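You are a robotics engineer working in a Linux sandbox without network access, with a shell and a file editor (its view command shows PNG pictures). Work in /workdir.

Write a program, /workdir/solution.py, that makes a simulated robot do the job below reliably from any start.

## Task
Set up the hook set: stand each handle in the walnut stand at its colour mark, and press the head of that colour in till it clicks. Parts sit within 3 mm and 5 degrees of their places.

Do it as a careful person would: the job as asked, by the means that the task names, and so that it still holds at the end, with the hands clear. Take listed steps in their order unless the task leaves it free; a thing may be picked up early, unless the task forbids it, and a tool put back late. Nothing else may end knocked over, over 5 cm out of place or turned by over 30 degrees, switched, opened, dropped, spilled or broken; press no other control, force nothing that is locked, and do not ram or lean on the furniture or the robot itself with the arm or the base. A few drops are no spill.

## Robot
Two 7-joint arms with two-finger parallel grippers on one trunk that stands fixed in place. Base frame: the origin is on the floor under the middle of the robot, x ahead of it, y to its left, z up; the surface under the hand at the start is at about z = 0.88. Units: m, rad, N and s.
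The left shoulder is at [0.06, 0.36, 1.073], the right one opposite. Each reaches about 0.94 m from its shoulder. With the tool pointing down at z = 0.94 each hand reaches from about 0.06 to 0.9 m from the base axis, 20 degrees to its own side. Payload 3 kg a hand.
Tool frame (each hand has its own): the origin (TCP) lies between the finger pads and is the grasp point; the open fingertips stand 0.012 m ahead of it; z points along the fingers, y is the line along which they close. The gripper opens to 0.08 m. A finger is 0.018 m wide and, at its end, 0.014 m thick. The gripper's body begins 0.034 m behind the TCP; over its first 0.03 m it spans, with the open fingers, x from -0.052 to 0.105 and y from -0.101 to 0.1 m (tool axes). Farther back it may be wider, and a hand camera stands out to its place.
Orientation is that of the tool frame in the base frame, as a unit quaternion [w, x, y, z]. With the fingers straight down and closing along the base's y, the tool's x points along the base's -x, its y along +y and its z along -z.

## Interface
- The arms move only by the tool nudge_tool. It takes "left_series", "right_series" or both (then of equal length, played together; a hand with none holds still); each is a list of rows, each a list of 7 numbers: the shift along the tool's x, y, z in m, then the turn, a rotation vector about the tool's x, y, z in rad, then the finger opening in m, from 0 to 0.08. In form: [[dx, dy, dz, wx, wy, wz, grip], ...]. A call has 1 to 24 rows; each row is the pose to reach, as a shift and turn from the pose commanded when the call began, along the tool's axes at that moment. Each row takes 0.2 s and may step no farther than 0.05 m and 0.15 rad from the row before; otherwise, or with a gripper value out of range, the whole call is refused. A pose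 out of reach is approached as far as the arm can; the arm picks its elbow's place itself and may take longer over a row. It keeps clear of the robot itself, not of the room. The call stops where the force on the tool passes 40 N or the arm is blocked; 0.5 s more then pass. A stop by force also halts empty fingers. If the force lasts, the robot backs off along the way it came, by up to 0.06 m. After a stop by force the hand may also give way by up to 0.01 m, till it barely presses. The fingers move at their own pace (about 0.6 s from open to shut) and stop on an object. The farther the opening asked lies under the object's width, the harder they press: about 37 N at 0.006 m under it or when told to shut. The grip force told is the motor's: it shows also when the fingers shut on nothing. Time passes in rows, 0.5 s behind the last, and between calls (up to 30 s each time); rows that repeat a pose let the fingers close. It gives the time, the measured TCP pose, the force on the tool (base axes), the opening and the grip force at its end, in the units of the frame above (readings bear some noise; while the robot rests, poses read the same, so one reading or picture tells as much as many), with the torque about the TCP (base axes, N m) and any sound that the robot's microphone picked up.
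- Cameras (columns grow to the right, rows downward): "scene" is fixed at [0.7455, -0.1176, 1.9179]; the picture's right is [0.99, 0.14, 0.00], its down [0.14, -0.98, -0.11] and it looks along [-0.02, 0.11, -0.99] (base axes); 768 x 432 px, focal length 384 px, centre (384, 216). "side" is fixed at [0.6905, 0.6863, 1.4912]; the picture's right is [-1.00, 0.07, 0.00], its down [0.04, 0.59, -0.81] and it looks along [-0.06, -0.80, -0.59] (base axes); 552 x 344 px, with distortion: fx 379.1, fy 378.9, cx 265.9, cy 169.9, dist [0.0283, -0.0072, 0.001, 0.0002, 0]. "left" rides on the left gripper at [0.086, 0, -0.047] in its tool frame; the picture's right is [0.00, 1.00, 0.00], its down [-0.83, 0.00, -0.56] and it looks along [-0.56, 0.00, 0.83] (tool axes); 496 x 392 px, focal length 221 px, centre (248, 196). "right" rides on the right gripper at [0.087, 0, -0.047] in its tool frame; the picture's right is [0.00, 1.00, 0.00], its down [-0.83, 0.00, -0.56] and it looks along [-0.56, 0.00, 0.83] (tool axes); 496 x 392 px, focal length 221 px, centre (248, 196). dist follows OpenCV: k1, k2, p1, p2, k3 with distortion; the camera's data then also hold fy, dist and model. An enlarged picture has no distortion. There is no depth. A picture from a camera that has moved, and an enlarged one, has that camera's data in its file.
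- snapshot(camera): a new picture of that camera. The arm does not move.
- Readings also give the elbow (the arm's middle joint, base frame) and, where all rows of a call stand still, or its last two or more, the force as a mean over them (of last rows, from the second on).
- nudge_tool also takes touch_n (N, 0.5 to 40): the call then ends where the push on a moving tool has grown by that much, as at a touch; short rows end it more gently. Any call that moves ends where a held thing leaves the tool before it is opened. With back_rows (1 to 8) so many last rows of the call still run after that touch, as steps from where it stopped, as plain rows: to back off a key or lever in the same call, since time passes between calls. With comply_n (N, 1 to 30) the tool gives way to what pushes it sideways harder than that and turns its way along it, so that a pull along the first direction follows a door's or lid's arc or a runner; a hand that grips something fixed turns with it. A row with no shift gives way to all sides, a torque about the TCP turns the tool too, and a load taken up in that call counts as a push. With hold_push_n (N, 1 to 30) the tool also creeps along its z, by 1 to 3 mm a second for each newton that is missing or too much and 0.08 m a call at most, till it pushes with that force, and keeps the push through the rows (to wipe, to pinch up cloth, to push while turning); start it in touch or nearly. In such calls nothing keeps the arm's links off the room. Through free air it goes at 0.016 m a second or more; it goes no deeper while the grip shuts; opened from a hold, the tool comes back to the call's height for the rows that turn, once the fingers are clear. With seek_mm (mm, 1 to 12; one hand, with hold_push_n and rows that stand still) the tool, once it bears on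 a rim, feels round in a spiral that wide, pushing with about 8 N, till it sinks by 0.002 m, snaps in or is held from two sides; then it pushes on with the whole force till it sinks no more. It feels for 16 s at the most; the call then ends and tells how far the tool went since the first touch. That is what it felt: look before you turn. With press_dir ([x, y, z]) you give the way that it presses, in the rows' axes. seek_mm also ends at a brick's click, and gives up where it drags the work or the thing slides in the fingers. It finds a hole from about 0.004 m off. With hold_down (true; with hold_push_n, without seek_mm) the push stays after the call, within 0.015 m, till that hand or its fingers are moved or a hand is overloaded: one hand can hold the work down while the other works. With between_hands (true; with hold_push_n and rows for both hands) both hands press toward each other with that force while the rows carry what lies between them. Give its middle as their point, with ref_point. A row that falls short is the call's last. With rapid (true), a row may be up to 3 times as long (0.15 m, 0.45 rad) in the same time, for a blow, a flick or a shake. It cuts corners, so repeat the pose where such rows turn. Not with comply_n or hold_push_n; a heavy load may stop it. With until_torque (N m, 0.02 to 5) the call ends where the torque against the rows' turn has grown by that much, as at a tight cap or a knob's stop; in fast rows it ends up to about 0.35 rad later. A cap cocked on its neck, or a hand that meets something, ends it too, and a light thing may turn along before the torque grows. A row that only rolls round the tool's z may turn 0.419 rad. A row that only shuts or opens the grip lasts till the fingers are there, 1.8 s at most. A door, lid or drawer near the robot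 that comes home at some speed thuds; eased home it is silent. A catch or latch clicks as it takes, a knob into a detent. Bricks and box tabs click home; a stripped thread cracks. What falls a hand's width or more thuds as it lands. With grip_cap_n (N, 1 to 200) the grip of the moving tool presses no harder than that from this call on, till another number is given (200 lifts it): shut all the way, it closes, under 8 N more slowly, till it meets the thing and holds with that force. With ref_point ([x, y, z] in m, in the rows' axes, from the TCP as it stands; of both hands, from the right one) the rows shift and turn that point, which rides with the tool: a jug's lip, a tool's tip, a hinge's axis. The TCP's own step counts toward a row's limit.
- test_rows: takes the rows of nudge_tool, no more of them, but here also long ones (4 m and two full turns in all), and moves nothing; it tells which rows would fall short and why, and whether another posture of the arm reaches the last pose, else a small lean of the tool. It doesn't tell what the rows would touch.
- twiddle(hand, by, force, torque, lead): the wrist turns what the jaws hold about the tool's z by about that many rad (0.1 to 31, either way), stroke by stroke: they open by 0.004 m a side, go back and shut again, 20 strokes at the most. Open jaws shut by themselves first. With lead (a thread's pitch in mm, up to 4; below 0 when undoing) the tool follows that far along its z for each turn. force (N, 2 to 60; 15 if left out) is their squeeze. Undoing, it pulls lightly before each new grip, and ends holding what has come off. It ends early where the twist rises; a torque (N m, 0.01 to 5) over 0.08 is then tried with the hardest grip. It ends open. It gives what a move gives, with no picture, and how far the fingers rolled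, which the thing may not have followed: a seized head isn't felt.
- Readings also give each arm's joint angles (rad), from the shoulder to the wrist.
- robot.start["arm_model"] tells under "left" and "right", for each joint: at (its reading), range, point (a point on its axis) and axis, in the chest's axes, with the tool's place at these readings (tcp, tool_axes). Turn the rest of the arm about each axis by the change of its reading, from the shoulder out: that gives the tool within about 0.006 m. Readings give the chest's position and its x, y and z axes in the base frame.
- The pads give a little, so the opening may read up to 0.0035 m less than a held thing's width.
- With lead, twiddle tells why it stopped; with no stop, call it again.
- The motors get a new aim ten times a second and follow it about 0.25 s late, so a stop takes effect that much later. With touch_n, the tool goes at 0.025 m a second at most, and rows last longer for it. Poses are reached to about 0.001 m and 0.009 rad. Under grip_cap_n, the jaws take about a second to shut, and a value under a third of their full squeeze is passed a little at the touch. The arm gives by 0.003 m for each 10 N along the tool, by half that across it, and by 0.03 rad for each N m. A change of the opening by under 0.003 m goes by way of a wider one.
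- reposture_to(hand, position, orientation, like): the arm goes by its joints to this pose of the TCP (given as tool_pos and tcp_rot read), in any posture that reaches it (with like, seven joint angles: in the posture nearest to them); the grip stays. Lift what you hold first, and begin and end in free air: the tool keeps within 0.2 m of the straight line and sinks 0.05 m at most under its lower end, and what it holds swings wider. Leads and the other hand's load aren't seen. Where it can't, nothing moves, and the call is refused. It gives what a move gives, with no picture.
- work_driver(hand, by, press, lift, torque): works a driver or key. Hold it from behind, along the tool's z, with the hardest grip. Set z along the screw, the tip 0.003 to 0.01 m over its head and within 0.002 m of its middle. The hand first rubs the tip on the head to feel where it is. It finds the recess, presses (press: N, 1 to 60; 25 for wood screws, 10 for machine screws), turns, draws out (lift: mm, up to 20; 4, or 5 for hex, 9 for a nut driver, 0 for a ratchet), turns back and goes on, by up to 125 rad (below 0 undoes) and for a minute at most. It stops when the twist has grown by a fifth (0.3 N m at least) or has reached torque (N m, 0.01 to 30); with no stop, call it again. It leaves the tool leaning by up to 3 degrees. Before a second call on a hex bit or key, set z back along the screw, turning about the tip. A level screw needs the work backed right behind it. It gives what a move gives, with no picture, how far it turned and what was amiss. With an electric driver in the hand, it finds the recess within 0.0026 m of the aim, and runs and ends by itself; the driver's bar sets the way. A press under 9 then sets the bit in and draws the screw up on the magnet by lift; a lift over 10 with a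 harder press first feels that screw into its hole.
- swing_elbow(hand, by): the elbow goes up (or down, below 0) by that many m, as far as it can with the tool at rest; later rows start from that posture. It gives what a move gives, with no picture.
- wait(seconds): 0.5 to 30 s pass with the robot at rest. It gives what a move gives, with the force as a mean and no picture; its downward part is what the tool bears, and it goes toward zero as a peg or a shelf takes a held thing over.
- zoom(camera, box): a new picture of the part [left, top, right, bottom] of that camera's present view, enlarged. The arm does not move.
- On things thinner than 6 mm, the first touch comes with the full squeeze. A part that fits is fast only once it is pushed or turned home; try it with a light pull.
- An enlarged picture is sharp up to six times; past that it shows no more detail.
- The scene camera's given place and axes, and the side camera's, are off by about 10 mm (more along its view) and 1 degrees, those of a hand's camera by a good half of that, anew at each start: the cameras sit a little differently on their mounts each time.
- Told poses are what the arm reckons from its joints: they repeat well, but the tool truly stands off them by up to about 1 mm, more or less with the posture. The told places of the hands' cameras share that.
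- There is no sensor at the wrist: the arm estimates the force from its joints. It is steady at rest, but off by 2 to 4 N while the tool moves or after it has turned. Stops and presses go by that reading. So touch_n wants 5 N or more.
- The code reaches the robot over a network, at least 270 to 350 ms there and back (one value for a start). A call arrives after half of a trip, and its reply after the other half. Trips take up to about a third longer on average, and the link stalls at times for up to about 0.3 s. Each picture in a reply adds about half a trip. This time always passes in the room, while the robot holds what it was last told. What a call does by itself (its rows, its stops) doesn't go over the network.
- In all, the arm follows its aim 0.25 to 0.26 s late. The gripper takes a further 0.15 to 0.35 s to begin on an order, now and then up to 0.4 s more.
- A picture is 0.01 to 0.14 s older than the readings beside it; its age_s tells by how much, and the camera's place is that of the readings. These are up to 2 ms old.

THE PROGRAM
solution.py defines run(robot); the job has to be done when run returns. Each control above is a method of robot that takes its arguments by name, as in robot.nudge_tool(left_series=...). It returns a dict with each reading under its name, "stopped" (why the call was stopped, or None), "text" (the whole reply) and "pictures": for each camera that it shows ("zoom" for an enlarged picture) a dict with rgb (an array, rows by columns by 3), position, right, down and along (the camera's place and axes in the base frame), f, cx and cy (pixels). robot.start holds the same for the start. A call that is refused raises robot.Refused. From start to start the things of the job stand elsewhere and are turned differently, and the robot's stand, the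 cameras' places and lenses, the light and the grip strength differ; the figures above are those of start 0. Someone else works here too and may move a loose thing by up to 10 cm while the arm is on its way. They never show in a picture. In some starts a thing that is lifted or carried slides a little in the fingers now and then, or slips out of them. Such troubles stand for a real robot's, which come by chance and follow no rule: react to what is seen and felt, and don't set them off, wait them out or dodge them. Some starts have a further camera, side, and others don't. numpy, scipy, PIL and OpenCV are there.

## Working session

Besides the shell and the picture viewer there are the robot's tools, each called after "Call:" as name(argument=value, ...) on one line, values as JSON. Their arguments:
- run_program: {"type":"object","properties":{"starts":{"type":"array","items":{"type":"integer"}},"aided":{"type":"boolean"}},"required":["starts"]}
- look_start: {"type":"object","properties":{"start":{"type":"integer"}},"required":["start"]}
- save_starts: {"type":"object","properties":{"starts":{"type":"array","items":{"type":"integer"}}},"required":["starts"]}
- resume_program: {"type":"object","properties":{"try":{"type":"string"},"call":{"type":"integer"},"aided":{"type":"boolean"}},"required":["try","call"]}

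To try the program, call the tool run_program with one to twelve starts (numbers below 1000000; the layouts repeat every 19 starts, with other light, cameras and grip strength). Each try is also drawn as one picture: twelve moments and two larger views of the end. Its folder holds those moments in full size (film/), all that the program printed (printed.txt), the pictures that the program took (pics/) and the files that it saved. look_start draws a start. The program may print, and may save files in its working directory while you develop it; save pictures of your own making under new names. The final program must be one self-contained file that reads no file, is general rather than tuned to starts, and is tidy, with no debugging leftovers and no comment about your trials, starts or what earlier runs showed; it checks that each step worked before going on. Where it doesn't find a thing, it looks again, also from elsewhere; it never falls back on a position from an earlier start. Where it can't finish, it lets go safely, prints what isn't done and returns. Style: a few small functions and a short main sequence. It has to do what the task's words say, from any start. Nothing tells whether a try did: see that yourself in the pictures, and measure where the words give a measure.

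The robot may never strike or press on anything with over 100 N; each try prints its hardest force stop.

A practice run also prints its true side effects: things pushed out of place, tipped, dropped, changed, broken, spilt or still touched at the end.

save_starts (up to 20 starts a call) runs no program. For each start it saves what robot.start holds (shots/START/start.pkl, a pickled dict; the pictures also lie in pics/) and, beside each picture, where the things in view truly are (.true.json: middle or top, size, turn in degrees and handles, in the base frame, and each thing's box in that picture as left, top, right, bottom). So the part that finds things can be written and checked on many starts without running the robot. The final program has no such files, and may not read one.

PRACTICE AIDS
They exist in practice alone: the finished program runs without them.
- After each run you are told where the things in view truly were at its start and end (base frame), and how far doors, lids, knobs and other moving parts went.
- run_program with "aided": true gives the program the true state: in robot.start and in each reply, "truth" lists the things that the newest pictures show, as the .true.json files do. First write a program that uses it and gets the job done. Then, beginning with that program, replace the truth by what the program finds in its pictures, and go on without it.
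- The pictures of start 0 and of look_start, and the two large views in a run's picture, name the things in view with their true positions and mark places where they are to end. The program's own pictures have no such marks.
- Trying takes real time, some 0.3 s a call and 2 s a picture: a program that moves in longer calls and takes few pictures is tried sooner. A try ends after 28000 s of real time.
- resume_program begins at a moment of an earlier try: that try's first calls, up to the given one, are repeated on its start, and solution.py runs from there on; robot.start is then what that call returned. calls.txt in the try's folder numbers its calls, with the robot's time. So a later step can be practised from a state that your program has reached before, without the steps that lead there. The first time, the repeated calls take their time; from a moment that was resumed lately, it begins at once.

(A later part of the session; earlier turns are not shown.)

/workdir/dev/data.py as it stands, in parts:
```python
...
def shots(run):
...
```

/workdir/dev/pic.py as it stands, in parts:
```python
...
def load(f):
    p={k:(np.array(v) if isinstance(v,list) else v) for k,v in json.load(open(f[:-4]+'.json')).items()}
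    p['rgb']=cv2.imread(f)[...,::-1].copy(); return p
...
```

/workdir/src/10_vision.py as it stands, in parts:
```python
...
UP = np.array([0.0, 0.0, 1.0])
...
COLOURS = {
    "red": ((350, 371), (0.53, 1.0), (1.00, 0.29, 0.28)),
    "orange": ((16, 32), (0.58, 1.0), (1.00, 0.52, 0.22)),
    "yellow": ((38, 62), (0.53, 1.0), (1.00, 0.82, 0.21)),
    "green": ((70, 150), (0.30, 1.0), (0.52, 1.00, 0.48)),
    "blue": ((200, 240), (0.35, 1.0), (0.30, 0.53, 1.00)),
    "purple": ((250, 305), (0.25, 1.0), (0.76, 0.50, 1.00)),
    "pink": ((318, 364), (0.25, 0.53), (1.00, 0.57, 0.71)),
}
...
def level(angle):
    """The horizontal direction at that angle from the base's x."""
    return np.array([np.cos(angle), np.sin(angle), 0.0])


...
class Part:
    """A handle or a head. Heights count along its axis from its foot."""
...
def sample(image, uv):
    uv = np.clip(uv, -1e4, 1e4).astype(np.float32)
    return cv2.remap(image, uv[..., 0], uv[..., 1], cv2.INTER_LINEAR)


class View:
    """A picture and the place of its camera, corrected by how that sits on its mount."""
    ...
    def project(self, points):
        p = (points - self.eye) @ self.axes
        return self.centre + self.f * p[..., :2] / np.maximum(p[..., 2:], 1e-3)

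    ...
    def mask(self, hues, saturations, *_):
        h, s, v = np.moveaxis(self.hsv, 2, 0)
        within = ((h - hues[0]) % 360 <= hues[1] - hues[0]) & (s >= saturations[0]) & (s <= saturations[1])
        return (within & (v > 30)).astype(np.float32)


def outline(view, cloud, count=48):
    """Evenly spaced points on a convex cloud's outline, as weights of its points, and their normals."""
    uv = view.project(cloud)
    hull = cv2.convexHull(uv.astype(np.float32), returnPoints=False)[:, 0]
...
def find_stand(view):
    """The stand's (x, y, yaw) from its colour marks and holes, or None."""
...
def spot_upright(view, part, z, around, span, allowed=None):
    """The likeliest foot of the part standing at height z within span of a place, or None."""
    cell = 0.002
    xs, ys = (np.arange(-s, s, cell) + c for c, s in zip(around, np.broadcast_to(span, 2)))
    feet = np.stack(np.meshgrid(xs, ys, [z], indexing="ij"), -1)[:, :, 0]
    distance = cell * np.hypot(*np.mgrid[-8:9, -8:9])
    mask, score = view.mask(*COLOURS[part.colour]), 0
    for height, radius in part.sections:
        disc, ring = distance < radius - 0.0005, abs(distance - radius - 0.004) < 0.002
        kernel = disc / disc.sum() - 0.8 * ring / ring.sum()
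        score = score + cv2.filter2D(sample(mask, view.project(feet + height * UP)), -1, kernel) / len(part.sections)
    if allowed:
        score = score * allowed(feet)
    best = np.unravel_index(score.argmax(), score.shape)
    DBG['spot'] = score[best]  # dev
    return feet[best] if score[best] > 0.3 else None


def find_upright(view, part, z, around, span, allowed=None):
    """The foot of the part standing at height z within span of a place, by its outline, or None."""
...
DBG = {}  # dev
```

```bash
cd /workdir && cat dev/base.py dev/log.py dev/data.py dev/t_cal.py dev/lay.py dev/pic.py dev/mont.py; cat solution.py | head -150
```

```text
import numpy as np, cv2, json, pickle
from scipy.spatial.transform import Rotation as Rot, Slerp

def pose(r, hand):
    w,x,y,z = r[hand+'_tcp_rot']
    return np.array(r[hand+'_tool_pos']), Rot.from_quat([x,y,z,w]).as_matrix()

DOWN=np.diag([-1.,1,-1])
def orient(yaw, lean):
    return Rot.from_euler('z',yaw).as_matrix() @ Rot.from_euler('y',-lean).as_matrix() @ DOWN

class R:
    def __init__(s, robot):
        s.robot=robot; s.last=robot.start; s.grip={h:min(0.08,s.last[h+'_finger_gap']) for h in ('left','right')}
    def move(s, hand, p, Rm=None, grip=None, step=0.045, hold=0, **kw):
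        p0,R0=pose(s.last,hand)
        if Rm is None: Rm=R0
        if p is None: p=p0
        if grip is not None: s.grip[hand]=grip
        d=R0.T@(np.array(p)-p0); w=Rot.from_matrix(R0.T@Rm).as_rotvec()
        n=int(max(1,np.ceil(np.linalg.norm(d)/step),np.ceil(np.linalg.norm(w)/0.14)))
        n=min(n,24-hold)
        rows=[[*map(float,d*k/n),*map(float,w*k/n),s.grip[hand]] for k in list(range(1,n+1))+[n]*hold]
        s.last=s.robot.nudge_tool(**{hand+'_series':rows},**kw)
        q,Q=pose(s.last,hand)
        print(hand,'t',s.last['time'],'at',q.round(4),'err',((q-p)*1000).round(1),np.degrees(Rot.from_matrix(Q@Rm.T).as_rotvec()).round(2),'F',s.last[hand+'_wrist_force'],'gap',s.last[hand+'_finger_gap'],s.last[hand+'_gripper_force'],'stop',s.last['stopped'], 'pics',list(s.last.get('pictures',{})))
        return s.last
def up(yaw,lean): return orient(yaw,lean)@Rot.from_euler('z',np.pi).as_matrix()
def quat(Rm):
    x,y,z,w=Rot.from_matrix(Rm).as_quat(); return [float(w),float(x),float(y),float(z)]
def tr(x,name): return [t for t in x['truth'] if t['name']==name]
def repo(r,hand,p,o,**kw):
    r.last=r.robot.reposture_to(hand=hand,position=[float(v) for v in p],orientation=quat(o),**kw); print('repo',hand,r.last[hand+'_joint angles'])
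def pad(): print(' '*3000)

# ---- development wrapper ----
import json as _json
class _Logged:
    def __init__(s, robot):
        s._r=robot; s.start=robot.start; s.Refused=robot.Refused; s.n=0; s.f=open('log.jsonl','w'); s._put('start',{},robot.start)
    def _put(s,name,kw,x):
        s.truth=x.get('truth')
        s.f.write(_json.dumps({'n':s.n,'call':name,'kw':kw,**{k:v for k,v in x.items() if k not in('pictures','text','arm_model')},'npic':len(x.get('pictures',{}))},default=lambda o:o.tolist())+'\n'); s.f.flush()
    def __getattr__(s,name):
        def call(**kw):
            s.n+=1
            x=getattr(s._r,name)(**kw); s._put(name,kw,x); return x
        return call
_run=run
def run(robot):
    try: _run(_Logged(robot))
    finally: print(' '*3000)
import json,glob,numpy as np
from pic import load
def shots(run):
    L=[json.loads(l) for l in open(f'{run}/log.jsonl')]
    fs=[f for f in sorted(glob.glob(f'{run}/pics/*.png'),key=lambda f:int(f.split('/')[-1].split('_')[0])) if '/000_' not in f]
    out=[];last=L[0]
    for e in L[1:]:
        if 'left_tool_pos' in e: last=e
        if e['npic']: out.append(dict(file=fs[len(out)],call=e['call'],kw=e['kw'],read=last,truth=e.get('truth'),n=e['n']))
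    return out
import sys,time; sys.path.insert(0,'/workdir/dev')
exec(open('/workdir/src/10_vision.py').read())
from data import *; from base import pose
np.set_printoptions(precision=2,suppress=True,linewidth=200)
def pads(p,R,gap):
    return [(p+np.array([[x,s*(gap/2+y),z] for x in(-.0087,.0087) for y in (0,.0085) for z in (-.006,.012)])@R.T,'dark') for s in (-1,1)]
def draw(view,shapes,k=2):
    im=cv2.resize(np.clip(view.rgb[...,::-1],0,255).astype(np.uint8),None,fx=k,fy=k,interpolation=cv2.INTER_CUBIC)
    for c,col in shapes:
        w,n=outline(view,c)
        for u in view.project(w@c): cv2.circle(im,tuple(np.round(((u+.5)*k-.5)*16).astype(int)),12,(255,255,0),-1,cv2.LINE_AA,4)
    return im
if __name__=='__main__':
  M={};ims=[]
  for run in sorted(glob.glob('runs/008*')):
    S=shots(run)
    for h in ('left','right'):
        s=[e for e in S if e['kw']['camera']==h]; white=white_of(load(s[0]['file'])['rgb'])
        V=[View(load(e['file']),white,np.zeros(6)) for e in s[:6]]
        t=time.time(); st=[find_stand(v) for v in V]; t1=time.time()-t
        T=[a for a in s[0]['truth'] if 'stand' in a['name']][0]
        def scene(x,V=V):
            for v in V: v.remount(x[:6])
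            sh=stand_shapes(x[6:9],x[9]); return [(v,*a) for v in V for a in sh]
        t=time.time(); x,f=fit(scene,[0]*6+list(st[1])+[STAND_TOP],[.005]*3+[.01]*3+[.02,.02,.1,.003],(.01,.005,.002,.001))
        print(run,h,T['centre'],T['yaw'],'mount',x[:6]*1000,'stand',x[[6,7,9]]*1000,np.degrees(x[8]).round(2),f.reshape(6,2,7).mean(2).ravel(),'%.1f %.1f'%(t1,time.time()-t))
        scene(x); print('   per view',np.array([(find_stand(v)-x[6:9])*1000 for v in V]).ravel())
        M[run,h]=(x[:6],white)
        e=s[3]; ims.append(draw(V[3],pads(*pose(e['read'],h),e['read'][h+'_finger_gap']),3)[750:1050,200:1300])
  import pickle; pickle.dump(M,open('/tmp/M.pkl','wb'))
  cv2.imwrite('/tmp/a.png',np.vstack([np.hstack([np.hstack([i[:,:330],i[:,-330:]]) for i in ims[j:j+2]]) for j in (0,2,4)]))
import pickle,json,glob,numpy as np,cv2
def layout(i):
    T={}
    for f in sorted(glob.glob(f'/workdir/shots/{i}/pics/*.true.json'),key=lambda f:'scene' not in f):
        for t in json.load(open(f))['things']:
            T.setdefault((t['name'],tuple(t['centre'])),t)
    T=list(T.values())
    g=lambda n:[t for t in T if t['name']==n]
    return g('walnut hook stand')[0],g('hook handle'),g('hook head')
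def project(p,P):
    d=np.asarray(P)-p['position']; z=d@p['along']
    return np.stack([p['cx']+p['f']*(d@p['right'])/z,p['cy']+p['f']*(d@p['down'])/z],-1)
def ortho(p,z,x0=0.5,x1=1.1,y0=-0.6,y1=0.6,res=0.002):
    X,Y=np.meshgrid(np.arange(x1,x0,-res),np.arange(y1,y0,-res),indexing='ij')
    uv=project(p,np.stack([X,Y,X*0+z],-1)).astype(np.float32)-0.5
    return cv2.remap(p['rgb'][...,::-1].copy(),uv[...,0],uv[...,1],cv2.INTER_LINEAR)
if __name__=='__main__':
    np.set_printoptions(linewidth=200,precision=2,suppress=True)
    L=np.array([.06,.36]);R=np.array([.06,-.36]);ims=[]
    for i in range(19):
        s,ha,he=layout(i); a=np.radians(s['yaw']); u=np.array([np.cos(a),np.sin(a)]); v=np.array([-u[1],u[0]])
        H=np.array(s['centre'][:2])+np.arange(-3,4)[:,None]*0.044*u+0.018*v
        print(i,'L',np.linalg.norm(H-L,axis=1)[[0,3,6]],'R',np.linalg.norm(H-R,axis=1)[[0,3,6]],'xmax %.3f'%H[:,0].max(),'handles L %.2f R %.2f'%(max(np.linalg.norm(t['centre'][:2]-L) for t in ha),max(np.linalg.norm(t['centre'][:2]-R) for t in ha)),'heads R %.2f L %.2f'%(max(np.linalg.norm(t['centre'][:2]-R) for t in he),max(np.linalg.norm(t['centre'][:2]-L) for t in he)))
        p=pickle.load(open(f'shots/{i}/start.pkl','rb'))['pictures']['scene']
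        im=ortho(p,0.88,res=0.0025)
        for S in (L,R): cv2.circle(im,(int((0.6-S[1])/0.0025),int((1.1-S[0])/0.0025)),int(0.9/0.0025),(0,0,255),1)
        cv2.putText(im,str(i),(5,20),0,0.7,(255,0,0),2)
        ims.append(im)
    ims.append(ims[0]*0)
    cv2.imwrite('/tmp/a.png',np.vstack([np.hstack(ims[j:j+4]) for j in range(0,20,4)]))
import json,numpy as np,cv2
def load(f):
    p={k:(np.array(v) if isinstance(v,list) else v) for k,v in json.load(open(f[:-4]+'.json')).items()}
    p['rgb']=cv2.imread(f)[...,::-1].copy(); return p
def ray(p,u,v): return p['along']+(u-p['cx'])/p['f']*p['right']+(v-p['cy'])/p['f']*p['down']
def hit(p,u,v,axis,val):
    d=ray(p,u,v); return p['position']+d*(val-p['position'][axis])/d[axis]
import sys,cv2,numpy as np
def mont(files,out,cols=3,w=640,label=True):
    ims=[]
    for f in files:
        im=cv2.imread(f) if isinstance(f,str) else f
        im=cv2.resize(im,(w,int(im.shape[0]*w/im.shape[1])),interpolation=cv2.INTER_AREA if w<im.shape[1] else cv2.INTER_CUBIC)
        if label and isinstance(f,str): cv2.putText(im,'/'.join(f.split('/')[-3::2]),(4,14),0,0.45,(0,255,255),1)
        ims.append(im)
    h=max(i.shape[0] for i in ims)
    ims=[np.pad(i,((0,h-i.shape[0]),(0,0),(0,0))) for i in ims]
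    while len(ims)%cols: ims.append(ims[0]*0)
    cv2.imwrite(out,np.vstack([np.hstack(ims[j:j+cols]) for j in range(0,len(ims),cols)]))
if __name__=='__main__':
    mont(sys.argv[4:],sys.argv[1],int(sys.argv[2]),int(sys.argv[3]))
import numpy as np, cv2, json, pickle
from scipy.spatial.transform import Rotation as Rot, Slerp

def pose(r, hand):
    w,x,y,z = r[hand+'_tcp_rot']
    return np.array(r[hand+'_tool_pos']), Rot.from_quat([x,y,z,w]).as_matrix()

DOWN=np.diag([-1.,1,-1])
def orient(yaw, lean):
    return Rot.from_euler('z',yaw).as_matrix() @ Rot.from_euler('y',-lean).as_matrix() @ DOWN

class R:
    def __init__(s, robot):
        s.robot=robot; s.last=robot.start; s.grip={h:min(0.08,s.last[h+'_finger_gap']) for h in ('left','right')}
    def move(s, hand, p, Rm=None, grip=None, step=0.045, hold=0, **kw):
        p0,R0=pose(s.last,hand)
        if Rm is None: Rm=R0
        if p is None: p=p0
        if grip is not None: s.grip[hand]=grip
        d=R0.T@(np.array(p)-p0); w=Rot.from_matrix(R0.T@Rm).as_rotvec()
        n=int(max(1,np.ceil(np.linalg.norm(d)/step),np.ceil(np.linalg.norm(w)/0.14)))
        n=min(n,24-hold)
        rows=[[*map(float,d*k/n),*map(float,w*k/n),s.grip[hand]] for k in list(range(1,n+1))+[n]*hold]
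        s.last=s.robot.nudge_tool(**{hand+'_series':rows},**kw)
        q,Q=pose(s.last,hand)
        print(hand,'t',s.last['time'],'at',q.round(4),'err',((q-p)*1000).round(1),np.degrees(Rot.from_matrix(Q@Rm.T).as_rotvec()).round(2),'F',s.last[hand+'_wrist_force'],'gap',s.last[hand+'_finger_gap'],s.last[hand+'_gripper_force'],'stop',s.last['stopped'], 'pics',list(s.last.get('pictures',{})))
        return s.last
def up(yaw,lean): return orient(yaw,lean)@Rot.from_euler('z',np.pi).as_matrix()
def quat(Rm):
    x,y,z,w=Rot.from_matrix(Rm).as_quat(); return [float(w),float(x),float(y),float(z)]
def tr(x,name): return [t for t in x['truth'] if t['name']==name]
def repo(r,hand,p,o,**kw):
    r.last=r.robot.reposture_to(hand=hand,position=[float(v) for v in p],orientation=quat(o),**kw); print('repo',hand,r.last[hand+'_joint angles'])
def pad(): print(' '*3000)
def run(robot):
    r=R(robot); L=np.radians(30)
    for h,s in (('right',-1),('left',1)):
        repo(r,h,[0.68,0.40*s,1.2],up(0,L),like=[0,0.2,0,1.8,0,0.7,-3.1])
    def state(tag,name,k):
        x=robot.snapshot(camera='scene'); y=robot.snapshot(camera='side'); t=tr(y,'walnut hook stand') or tr(x,'walnut hook stand')
        p=pose(r.last,'left' if name=='hook handle' else 'right')[0]
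        q=min(tr(x,name)+tr(y,name),key=lambda t:np.linalg.norm(t['centre']-p))
        print('   STATE',tag,[(a['centre'],a['yaw'],a['tilt']) for a in t+[q]]); return t[0]
    def hole(t,k):
        a=np.radians(t['yaw']); u=np.array([np.cos(a),np.sin(a),0]); v=np.array([-u[1],u[0],0])
        return np.array(t['centre'])+(k-3)*0.044*u+0.014*v,u,v
    def frame(c,s,z):
        yaw=np.arctan2(c[1]-0.36*s,c[0]-0.06); f=np.array([np.cos(yaw),np.sin(yaw),0])
        return np.array([c[0],c[1],z])-0.0015*f,up(yaw,L)
    def pick(h,s,c,z):
        g,o=frame(c,s,z)
        r.move(h,g+[0,0,0.12],o,grip=0.028,hold=2);r.move(h,g+[0,0,0.035],o,hold=2); r.move(h,g,o,step=0.01,hold=2); r.move(h,g,o,grip=0); r.move(h,g+[0,0,0.12],o,step=0.02,hold=2)
    extra=lambda:print('   TEXT',[l for l in r.last['text'].split('\n') if not l.startswith(('left_','right_','chest','time')) and 'joints allow' not in l])
    h='left'
    for k,moves in ((0,[(0,-.02),(0,-.02),(0,.04),(-.02,0),(-.02,0),(.04,0)]),(3,[(0,-.02),(0,-.02),(0,.02)])):
        pick(h,1,tr(robot.start,'hook handle')[k]['centre'],0.970)
        c,u,v=hole(state('picked','hook handle',k),k); g,o=frame(c,1,1.008)
        r.move(h,g+[0,0,.08],o,hold=2); r.move(h,g+[0,0,.004],o,hold=2)
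        c,u,v=hole(state('over','hook handle',k),k); g,o=frame(c,1,1.008)
        r.move(h,g+[0,0,.004],o,hold=2)
        r.move(h,g-[0,0,.05],o,step=0.004,touch_n=8)
        if pose(r.last,h)[0][2]>1.0:
            r.move(h,None,o,hold=2,hold_push_n=10,seek_mm=4,press_dir=list(map(float,o.T@[0,0,-1]))); extra()
        state('seated','hook handle',k)
        p=pose(r.last,h)[0]+[0,0,0.003]; r.move(h,p,o)
        for a,b in moves:
            p=p+a*u+b*v; r.move(h,p,o,step=0.005); print('   torque',r.last[h+'_wrist_torque']); state(f'drag {a} {b}','hook handle',k)
        r.move(h,None,o,grip=0.024); r.move(h,p+[0,0,.12],o); t=state('released','hook handle',k)
    r.move(h,[0.68,0.40,1.2],up(0,L))
    h='right'
    pick(h,-1,tr(robot.start,'hook head')[3]['centre'],0.966)
    x=robot.snapshot(camera='scene'); q=min(tr(x,'hook handle'),key=lambda a:np.linalg.norm(a['centre']-hole(t,3)[0])); print(q)
    g,o=frame(q['centre'],-1,q['foot_top_z'][1]+0.075)
    r.move(h,g+[0,0,.04],o,hold=2); r.move(h,g+[0,0,.004],o,hold=2); r.move(h,g+[0,0,.003],o,hold=2)
    from_side=robot.start['pictures']['side']; d=np.array(q['centre'])+[0,0,.06]-from_side['position']; uu,vv=[from_side[c]+from_side['f']*(d@from_side[a])/(d@from_side['along']) for c,a in (('cx','right'),('cy','down'))]
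    robot.zoom(camera='side',box=[uu-40,vv-28,uu+40,vv+28])
    for dz in range(14):
        r.last=robot.nudge_tool(right_series=[[*map(float,o.T@[0,0,-0.0025]),0,0,0,0]]*2); print(dz,r.last['right_tool_pos'],r.last['right_wrist_force'],r.last['stopped']); extra()
        if r.last['stopped']: break
    state('pressed','hook head',3)
    r.move(h,None,o,grip=0.024); r.move(h,g+[0,0,.08],o); state('released','hook head',3)
    robot.zoom(camera='side',box=[uu-40,vv-28,uu+40,vv+28])

# ---- development wrapper ----
import json as _json
class _Logged:
    def __init__(s, robot):
        s._r=robot; s.start=robot.start; s.Refused=robot.Refused; s.n=0; s.f=open('log.jsonl','w'); s._put('start',{},robot.start)
    def _put(s,name,kw,x):
        s.truth=x.get('truth')
        s.f.write(_json.dumps({'n':s.n,'call':name,'kw':kw,**{k:v for k,v in x.items() if k not in('pictures','text','arm_model')},'npic':len(x.get('pictures',{}))},default=lambda o:o.tolist())+'\n'); s.f.flush()
    def __getattr__(s,name):
        def call(**kw):
            s.n+=1
            x=getattr(s._r,name)(**kw); s._put(name,kw,x); return x
        return call
_run=run
def run(robot):
    try: _run(_Logged(robot))
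    finally: print(' '*3000)
```

```bash
cd /workdir && python - <<'E'
import sys; sys.path.insert(0,'dev')
from data import *
S=shots('runs/008_start5')
for i,e in enumerate(S): print(i,e['file'].split('/')[-1],e['call'],e['kw'],len(e['truth'] or []))
print(json.dumps(S[7]['truth'][:2]))
E
python dev/mont.py /tmp/a.png 4 400 $(ls runs/008_start5/pics/*.png | grep -v 000_ | sort -t/ -k4 -n | sed -n '1p;2p;7p;8p;9p;10p;17p;23p;24p;25p;26p;32p')
```

```text
0 006_left.png snapshot {'camera': 'left'} 16
1 009_left.png snapshot {'camera': 'left'} 16
2 011_left.png snapshot {'camera': 'left'} 16
3 014_left.png snapshot {'camera': 'left'} 16
4 016_left.png snapshot {'camera': 'left'} 16
5 019_left.png snapshot {'camera': 'left'} 16
6 021_left.png snapshot {'camera': 'left'} 16
7 024_left.png snapshot {'camera': 'left'} 16
8 029_zoom.png zoom {'camera': 'left', 'box': [148, 220, 348, 380]} 16
9 031_zoom.png zoom {'camera': 'left', 'box': [148, 220, 348, 380]} 16
10 040_left.png snapshot {'camera': 'left'} 16
11 045_zoom.png zoom {'camera': 'left', 'box': [148, 220, 348, 380]} 16
12 048_zoom.png zoom {'camera': 'left', 'box': [148, 220, 348, 380]} 16
13 057_left.png snapshot {'camera': 'left'} 16
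14 062_zoom.png zoom {'camera': 'left', 'box': [148, 220, 348, 380]} 16
15 064_zoom.png zoom {'camera': 'left', 'box': [148, 220, 348, 380]} 16
16 075_right.png snapshot {'camera': 'right'} 16
17 077_right.png snapshot {'camera': 'right'} 16
18 080_right.png snapshot {'camera': 'right'} 16
19 082_right.png snapshot {'camera': 'right'} 16
20 085_right.png snapshot {'camera': 'right'} 16
21 087_right.png snapshot {'camera': 'right'} 16
22 090_right.png snapshot {'camera': 'right'} 16
23 092_right.png snapshot {'camera': 'right'} 16
24 097_zoom.png zoom {'camera': 'right', 'box': [148, 220, 348, 380]} 16
25 099_zoom.png zoom {'camera': 'right', 'box': [148, 220, 348, 380]} 16
26 108_right.png snapshot {'camera': 'right'} 16
27 113_zoom.png zoom {'camera': 'right', 'box': [148, 220, 348, 380]} 16
28 115_zoom.png zoom {'camera': 'right', 'box': [148, 220, 348, 380]} 16
29 123_right.png snapshot {'camera': 'right'} 16
30 128_zoom.png zoom {'camera': 'right', 'box': [148, 220, 348, 380]} 16
31 130_zoom.png zoom {'camera': 'right', 'box': [148, 220, 348, 380]} 16
[{"name": "walnut hook stand", "centre": [0.8, 0.05, 0.902], "size": [0.33, 0.09, 0.044], "yaw": 141.0, "tilt": 0, "foot_top_z": [0.88, 0.924]}, {"name": "hook handle", "centre": [0.852, 0.377, 0.932], "size": [0.017, 0.017, 0.092], "yaw": -120.0, "tilt": 0, "foot_top_z": [0.886, 0.978]}]
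```

View /tmp/a.png

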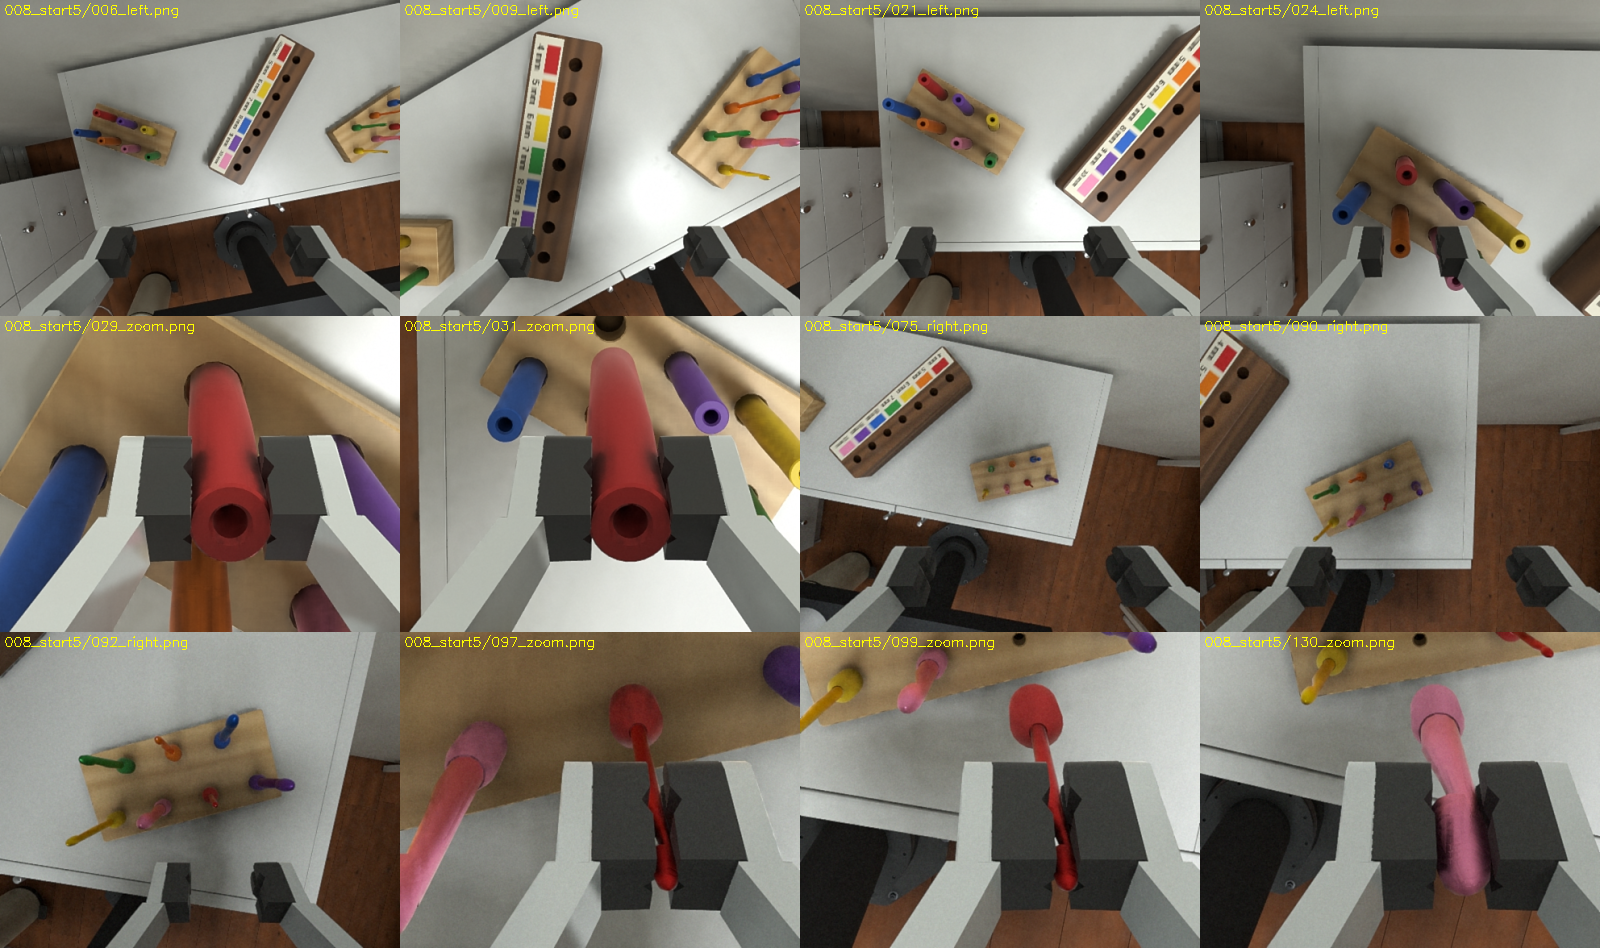

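```bash
cd /workdir && cat > dev/t_up.py <<'E'
import sys,time,pickle; sys.path.insert(0,'/workdir/dev')
from t_cal import *
import t_cal
M=pickle.load(open('/tmp/M.pkl','rb'))
for run in sorted(glob.glob('runs/008*')):
    S=shots(run)
    for h,kind,sg in (('left','handle',1),('right','head',-1)):
        s=[e for e in S if e['kw']['camera']==h]; mount,white=M[run,h]
        for j in (0,6,7):
            e=s[j]; v=View(load(e['file']),white,mount); T=[t for t in e['truth'] if t['name']=='hook '+kind]
            st=find_stand(View(load(s[0]['file']),white,mount))
            def off(f): 
                d=f[...,:2]-st[:2]; return (abs(d@level(st[2])[:2])>.17)|(abs(d@level(st[2]+np.pi/2)[:2])>.05)
            out=[];t=time.time()
            for c,t_ in zip(COLOURS,T):
                p=Part(kind,c); DBG['found']=np.zeros(2)
                f=find_upright(v,p,p.stored_z,[.78,.3*sg],(.25,.3),off)
                out.append('%s s%.2f f%.2f'%(None if f is None else ((f-t_['centre'])[:2]*1000).round(1),DBG['spot'],DBG['found'][:2].mean()))
            print(run[-7:],h,j,' | '.join(out),'%.1f'%(time.time()-t))
E
python dev/t_cal.py >/dev/null; python dev/t_up.py
```

```text
start12 left 0 [-0.1  0.5] s0.72 f0.49 | [-0.4  0.3] s0.67 f0.56 | [ 0.4 -0.5] s0.62 f0.65 | [-0.1  0.5] s0.75 f0.33 | [0.2 0.7] s0.67 f0.43 | [ 0.7 -0.1] s0.75 f0.60 | [0.1 0.3] s0.66 f0.48 0.5
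start12 left 6 [-0.1 -0.3] s0.76 f0.59 | [-0.2  0. ] s0.68 f0.51 | [ 0.3 -0.3] s0.73 f0.49 | [-0.1 -0.4] s0.78 f0.52 | [-0.3  0.6] s0.73 f0.44 | [ 0.8 -0.4] s0.75 f0.55 | [ 0.3 -0.1] s0.68 f0.50 0.4
start12 left 7 [-0.2 -0.5] s0.78 f0.64 | None s0.58 f0.25 | [ 0.4 -1.1] s0.72 f0.53 | [ 0. -1.] s0.71 f0.57 | None s0.39 f0.16 | [ 0.7 -0.8] s0.70 f0.56 | [ 0.1 -0.9] s0.71 f0.56 0.5
start12 right 0 [-1.4 -0.1] s0.48 f0.73 | [-1.5  0.1] s0.80 f0.67 | [-0.8  1. ] s0.64 f0.78 | [-0.8 -0. ] s0.54 f0.67 | None s0.23 f0.00 | None s0.21 f0.00 | [ -8.9 -96.6] s0.39 f0.62 0.4
start12 right 6 [-1.7  0.1] s0.55 f0.77 | [-1.6  0. ] s0.84 f0.80 | [-0.6  0.7] s0.74 f0.71 | [-0.9  0.2] s0.74 f0.81 | [-1.4  0.2] s0.59 f0.55 | [-1.2 -0. ] s0.52 f0.71 | [-1.4 -0.3] s0.33 f0.34 0.5
start12 right 7 [ 2.9 -3.6] s0.64 f0.29 | [-1.6  0.2] s0.85 f0.64 | [-0.8  1. ] s0.73 f0.66 | [-0.9  0.1] s0.79 f0.71 | [-1.3  0.3] s0.50 f0.54 | [-1.   0.1] s0.50 f0.62 | [-1.6 -0.2] s0.52 f0.47 0.4
start13 left 0 [-1.6 -0.5] s0.69 f0.56 | [-0.1 -1.8] s0.68 f0.44 | [-0.2 -0.1] s0.62 f0.66 | [-0.3 -0. ] s0.72 f0.42 | [-1.2 -0.2] s0.67 f0.51 | [-0.6  0. ] s0.72 f0.65 | [-0.2 -0. ] s0.66 f0.50 0.5
start13 left 6 [-1.   0.5] s0.73 f0.56 | [-0.2 -0. ] s0.69 f0.48 | [0.  0.3] s0.72 f0.58 | [0.1 0.2] s0.77 f0.64 | [-1.1  0. ] s0.72 f0.52 | [-0.4  0.7] s0.74 f0.50 | [-0.   0.8] s0.68 f0.53 0.4
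start13 left 7 [-0.9  0.4] s0.76 f0.66 | [-0.3 -0.5] s0.72 f0.53 | [-0.2  0. ] s0.71 f0.54 | None s0.01 f0.00 | [-0.8 -0.1] s0.69 f0.39 | [-0.4  0.3] s0.68 f0.43 | None s0.14 f0.00 0.5
start13 right 0 [0.3 0.1] s0.65 f0.66 | [1.1 0.8] s0.83 f0.74 | [-0.7  1.2] s0.57 f0.74 | [-0.4  1.3] s0.64 f0.66 | None s0.39 f0.22 | [-2.4  4.5] s0.37 f0.36 | [-4.8  0.1] s0.50 f0.34 0.5
start13 right 6 [-0.6  0.6] s0.60 f0.76 | [-0.1  0.5] s0.84 f0.73 | [-0.8  0.6] s0.53 f0.55 | [-0.9  1. ] s0.73 f0.76 | None s0.44 f0.22 | [-0.4 -0. ] s0.77 f0.70 | [0.2 0.6] s0.53 f0.43 0.4
start13 right 7 [-0.7  0.1] s0.66 f0.57 | [-0.2  0.7] s0.84 f0.74 | [-0.8  0.4] s0.75 f0.56 | [-0.9  0.9] s0.76 f0.75 | [-0.3  0.4] s0.58 f0.49 | [-0.8  0.1] s0.52 f0.62 | [-18.3  15. ] s0.52 f0.44 0.4
_start5 left 0 [-0.9 -0.6] s0.73 f0.65 | [-1.  -0.6] s0.66 f0.51 | [-1.2  0.5] s0.66 f0.59 | [-0.7 -0.4] s0.72 f0.59 | [-0.8 -0.6] s0.72 f0.62 | [-0.8 -0.5] s0.73 f0.61 | [0.1 0.1] s0.69 f0.62 0.4
_start5 left 6 [-0.6 -0.2] s0.74 f0.60 | [-1.1 -0.6] s0.66 f0.58 | [-1. -0.] s0.79 f0.53 | [-0.7 -0.3] s0.80 f0.64 | [-0.9 -0.4] s0.73 f0.55 | [-0.9 -0.5] s0.77 f0.55 | [-0.2  0.1] s0.71 f0.57 0.4
_start5 left 7 [ 0.4 -0.1] s0.74 f0.54 | [ 0.  -0.4] s0.72 f0.56 | [0.  0.4] s0.72 f0.54 | None s0.01 f0.00 | [ 0.3 -0.3] s0.69 f0.54 | [ 0.3 -0.3] s0.65 f0.52 | None s0.22 f0.00 0.4
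_start5 right 0 [ 0.3 -0.5] s0.53 f0.70 | [0.7 0.1] s0.82 f0.57 | [-0.1  0.7] s0.54 f0.72 | [0.1 0.2] s0.81 f0.82 | [-3.4  5.3] s0.49 f0.32 | None s0.28 f0.00 | [-0.7 -0.7] s0.44 f0.39 0.4
_start5 right 6 [0.5 0. ] s0.65 f0.77 | [0.7 0.5] s0.85 f0.71 | [0.7 1.1] s0.68 f0.67 | [0.3 0.6] s0.76 f0.78 | [0.5 0.4] s0.76 f0.72 | [-7.8 -4.5] s0.37 f0.30 | [ 0.  -0.1] s0.45 f0.41 0.4
_start5 right 7 [3.3 5.5] s0.61 f0.29 | [0.7 0.4] s0.84 f0.74 | [0.4 0.9] s0.80 f0.76 | [0.  0.6] s0.79 f0.75 | [0.3 0.3] s0.72 f0.54 | [ 0.  -0.2] s0.63 f0.65 | [-16.6  15. ] s0.45 f0.33 0.4
```

```bash
cd /workdir && cat > dev/t_up2.py <<'E'
import sys,time,pickle; sys.path.insert(0,'/workdir/dev')
from t_cal import *
M=pickle.load(open('/tmp/M.pkl','rb'))
rows=[]
for run in sorted(glob.glob('runs/008*')):
    S=shots(run); h,kind='right','head'
    s=[e for e in S if e['kw']['camera']==h]; mount,white=M[run,h]; row=[]
    for j in (6,7):
        e=s[j]; v=View(load(e['file']),white,mount); T=[t for t in e['truth'] if t['name']=='hook '+kind]
        uv=v.project(np.array([t['centre'] for t in T])); c=uv.mean(0); r=70 if j==6 else 160
        lab=np.zeros_like(v.rgb)
        for col in COLOURS: lab+=v.mask(*COLOURS[col])[...,None]*np.array(COLOURS[col][2])*255
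        for im in (v.rgb*1.3,lab):
            row.append(cv2.resize(cv2.getRectSubPix(np.clip(im[...,::-1],0,255).astype(np.uint8),(2*r,int(1.6*r)),tuple(map(float,c))),(440,352),interpolation=cv2.INTER_NEAREST))
    rows.append(np.hstack(row))
cv2.imwrite('/tmp/a.png',np.vstack(rows))
E
python dev/t_up2.py
```

```text
(no output)
```

View /tmp/a.png

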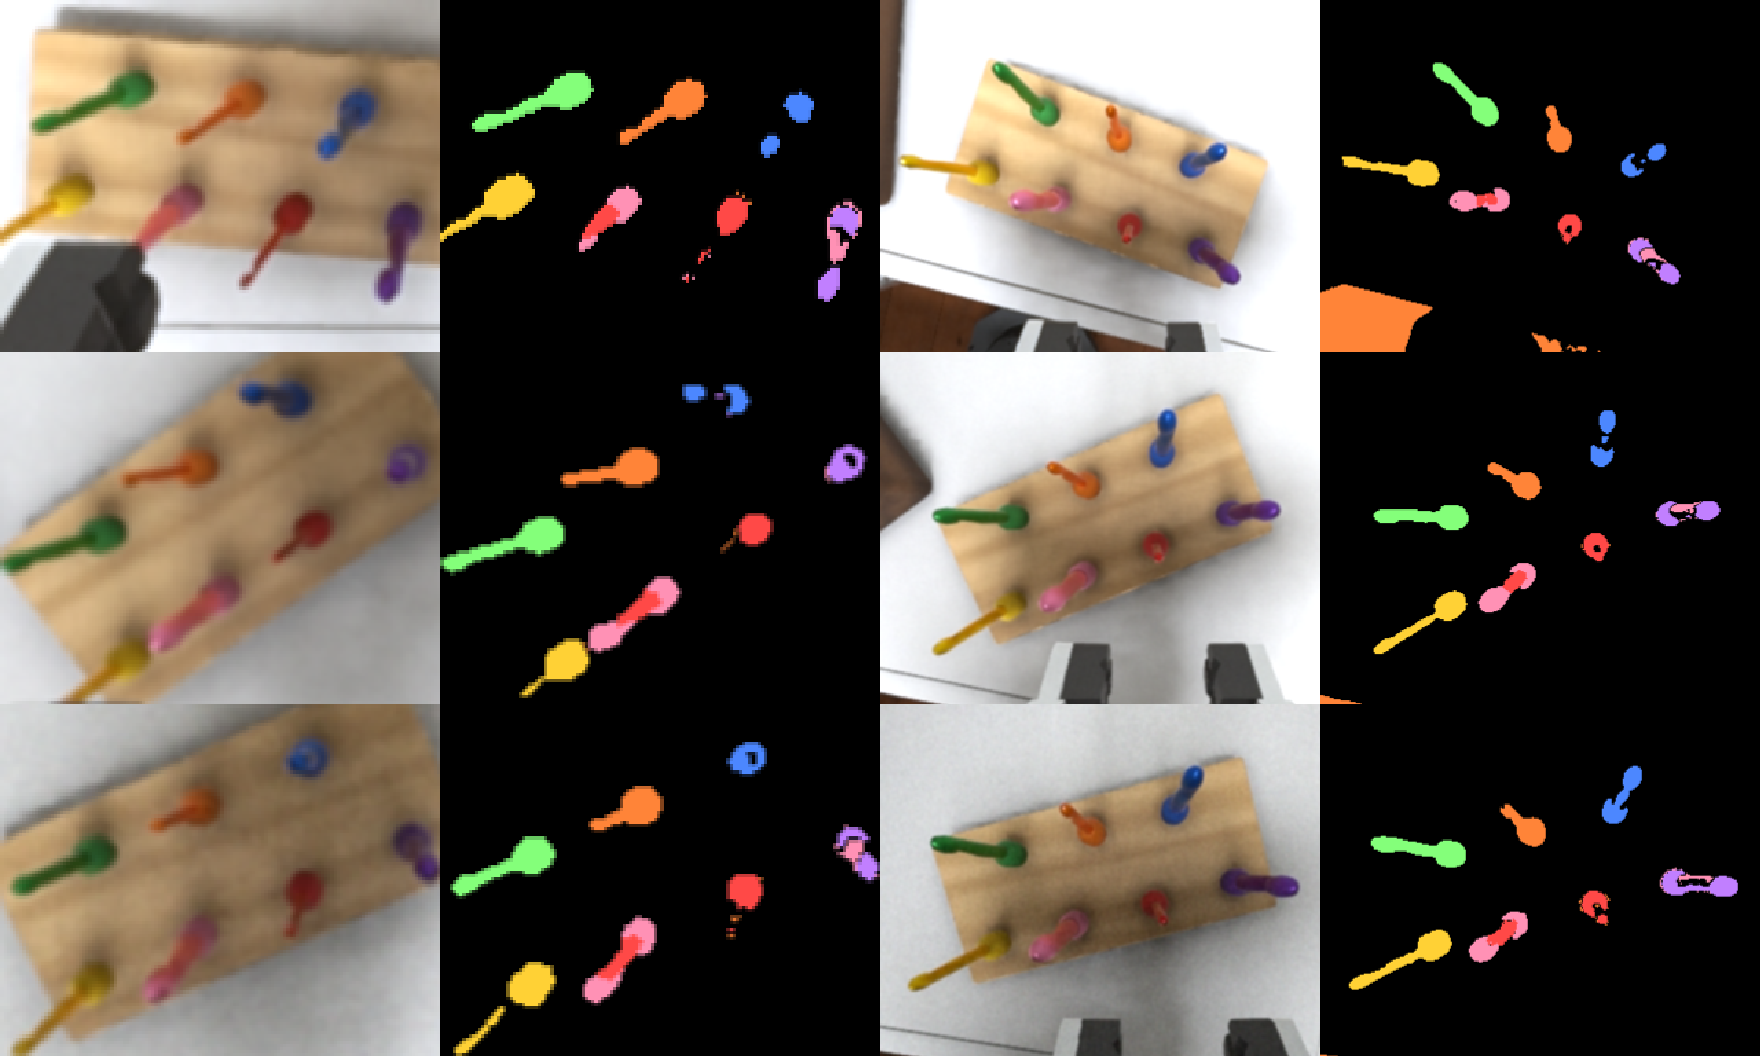

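```bash
cd /workdir && python - <<'E'
import re
s=open('src/10_vision.py').read()
old=s[s.index('    mask, score = view.mask(*COLOURS[part.colour]), 0'):s.index('    if allowed:')]
new='''    own, shape, share = view.mask(*COLOURS[part.colour]), 0, 0
    for height, radius in part.sections:
        uv = view.project(feet + height * UP)
        disc, ring = distance < radius - 0.0005, abs(distance - radius - 0.004) < 0.002
        shape += cv2.filter2D(sample(view.coloured, uv), -1, disc / disc.sum() - 0.8 * ring / ring.sum())
        share += cv2.filter2D(sample(own, uv), -1, disc / disc.sum())
    score = shape * share / len(part.sections) ** 2
'''
s=s.replace(old,new).replace('score[best] > 0.3','score[best] > 0.15')
s=s.replace('''        return (within & (v > 30)).astype(np.float32)
''','''        return (within & (v > 30)).astype(np.float32)

    @cached_property
    def coloured(self):
        return np.max([self.mask(*ranges) for ranges in COLOURS.values()], 0)
''')
s=s.replace('"red": ((350, 371)','"red": ((350, 374)').replace('"blue": ((200, 240), (0.35, 1.0)','"blue": ((195, 245), (0.20, 1.0)').replace('"purple": ((250, 305), (0.25, 1.0)','"purple": ((250, 316), (0.20, 1.0)').replace('"pink": ((318, 364)','"pink": ((316, 366)')
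open('src/10_vision.py','w').write(s)
E
python dev/t_up.py | grep right; cat runs/008_start5/pics/029_zoom.json; file runs/008_start5/pics/029_zoom.png runs/009_start0/pics/*zoom.png; tail -30 runs/009_start0/printed.txt | cut -c1-330 | grep -v '^ *$' | tail -14; grep -o '"stopped": "[^"]*"' runs/*/log.jsonl | cut -d: -f3- | sed 's/[0-9.]\+/N/g' | sort | uniq -c
```

```text
start12 right 0 [-1.4 -0.1] s0.40 f0.72 | [-1.5  0.1] s0.76 f0.67 | [-0.8  1. ] s0.46 f0.78 | [-0.8 -0. ] s0.36 f0.67 | [-1.4  0.5] s0.42 f0.44 | [-1.1 -0.3] s0.28 f0.77 | [ -8.9 -96.6] s0.30 f0.62 0.6
start12 right 6 [-1.7  0.1] s0.78 f0.77 | [-1.6  0. ] s0.83 f0.80 | [-0.6  0.7] s0.66 f0.71 | [-0.9  0.2] s0.66 f0.81 | [-1.4  0.2] s0.76 f0.55 | [-1.2 -0. ] s0.58 f0.71 | [-1.4 -0.3] s0.21 f0.34 0.5
start12 right 7 [-1.5 -0. ] s0.65 f0.50 | [-1.6  0.2] s0.85 f0.64 | [-0.8  1. ] s0.66 f0.66 | [-0.9  0.1] s0.75 f0.72 | [-1.3  0.3] s0.79 f0.54 | [-1.   0.1] s0.54 f0.62 | [-1.6 -0.2] s0.48 f0.47 0.5
start13 right 0 [0.3 0.1] s0.57 f0.67 | [1.1 0.9] s0.81 f0.74 | [-0.7  1.2] s0.39 f0.74 | [-0.4  1.3] s0.48 f0.66 | [ 0.2 -0.3] s0.61 f0.44 | [-0.1  0.4] s0.49 f0.76 | [0.5 0.6] s0.38 f0.48 0.5
start13 right 6 [-0.6  0.6] s0.80 f0.76 | [-0.1  0.5] s0.83 f0.73 | [-0.8  0.6] s0.33 f0.55 | [-0.9  1. ] s0.65 f0.76 | [-0.1  0.7] s0.46 f0.38 | [-0.4 -0. ] s0.80 f0.70 | [0.2 0.6] s0.47 f0.43 0.5
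start13 right 7 [-0.7  0.1] s0.71 f0.57 | [-0.2  0.7] s0.83 f0.74 | [-0.8  0.4] s0.68 f0.56 | [-0.9  0.9] s0.71 f0.75 | [-0.3  0.4] s0.75 f0.49 | [-0.8  0.1] s0.65 f0.62 | [-0.1  0.6] s0.46 f0.56 0.5
_start5 right 0 [ 0.3 -0.5] s0.40 f0.70 | [0.7 0.1] s0.79 f0.57 | [-0.1  0.7] s0.35 f0.72 | [0.1 0.2] s0.73 f0.82 | [0.4 0.3] s0.53 f0.50 | [ 0.  -0.6] s0.32 f0.75 | [-0.2 -0.7] s0.40 f0.50 0.5
_start5 right 6 [ 0.5 -0. ] s0.82 f0.78 | [0.7 0.5] s0.85 f0.71 | [0.7 1.1] s0.58 f0.67 | [0.3 0.6] s0.69 f0.78 | [0.5 0.4] s0.83 f0.72 | [0.1 0.2] s0.44 f0.67 | [ 0.  -0.1] s0.40 f0.41 0.5
_start5 right 7 [ 0.4 -0.5] s0.66 f0.56 | [0.7 0.4] s0.83 f0.73 | [0.4 0.9] s0.78 f0.76 | [0.  0.6] s0.76 f0.75 | [0.3 0.3] s0.83 f0.54 | [ 0.  -0.2] s0.73 f0.65 | [-0.2 -0.1] s0.39 f0.55 0.5
{"position": [0.9022, 0.3777, 1.0548], "right": [0.0209, -0.9998, 0.0016], "down": [-0.9967, -0.0207, 0.0795], "along": [-0.0793, -0.0033, -0.9969], "f": 540.7, "cx": 248.0, "cy": -58.8, "age_s": 0.086}9 [0.7753, -0.0633, 1.0457] [-1.2, 2.8, 10.1] None
   TEXT []
10 [0.7754, -0.0632, 1.0456] [-1.3, 2.6, 12.5] None
   TEXT []
11 [0.7757, -0.063, 1.0456] [-1.4, 2.5, 16.7] None
   TEXT []
12 [0.7763, -0.0625, 1.0454] [-1.9, 2.6, 19.0] None
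   TEXT []
13 [0.7766, -0.063, 1.0453] [-2.0, 2.5, 21.7] None
   TEXT []
   STATE pressed [([0.765, -0.069, 0.902], -61.0, 0), ([0.778, -0.062, 1.013], -72.0, 0)]
right t 137.3 at [ 0.7758 -0.0631  1.0264] err [ -0.8  -0.1 -18.9] [-0.11  1.06 -0.15] F [-1.0, 4.5, -4.3] gap 0.0241 0.0 stop None pics []
right t 138.9 at [ 0.7759 -0.0634  1.139 ] err [0.3 0.2 0. ] [-0.06  0.19  0.31] F [-0.9, 3.4, -5.6] gap 0.0241 0.2 stop None pics []
   STATE released [([0.765, -0.069, 0.902], -61.0, 0), ([0.778, -0.062, 1.013], -72.0, 0)]
      2  "stopped in row N (left hand): the force on the tool changed by as much as was asked; the commanded pose now lies on the row's line, as far along as the tool got"bash: file: command not found
```

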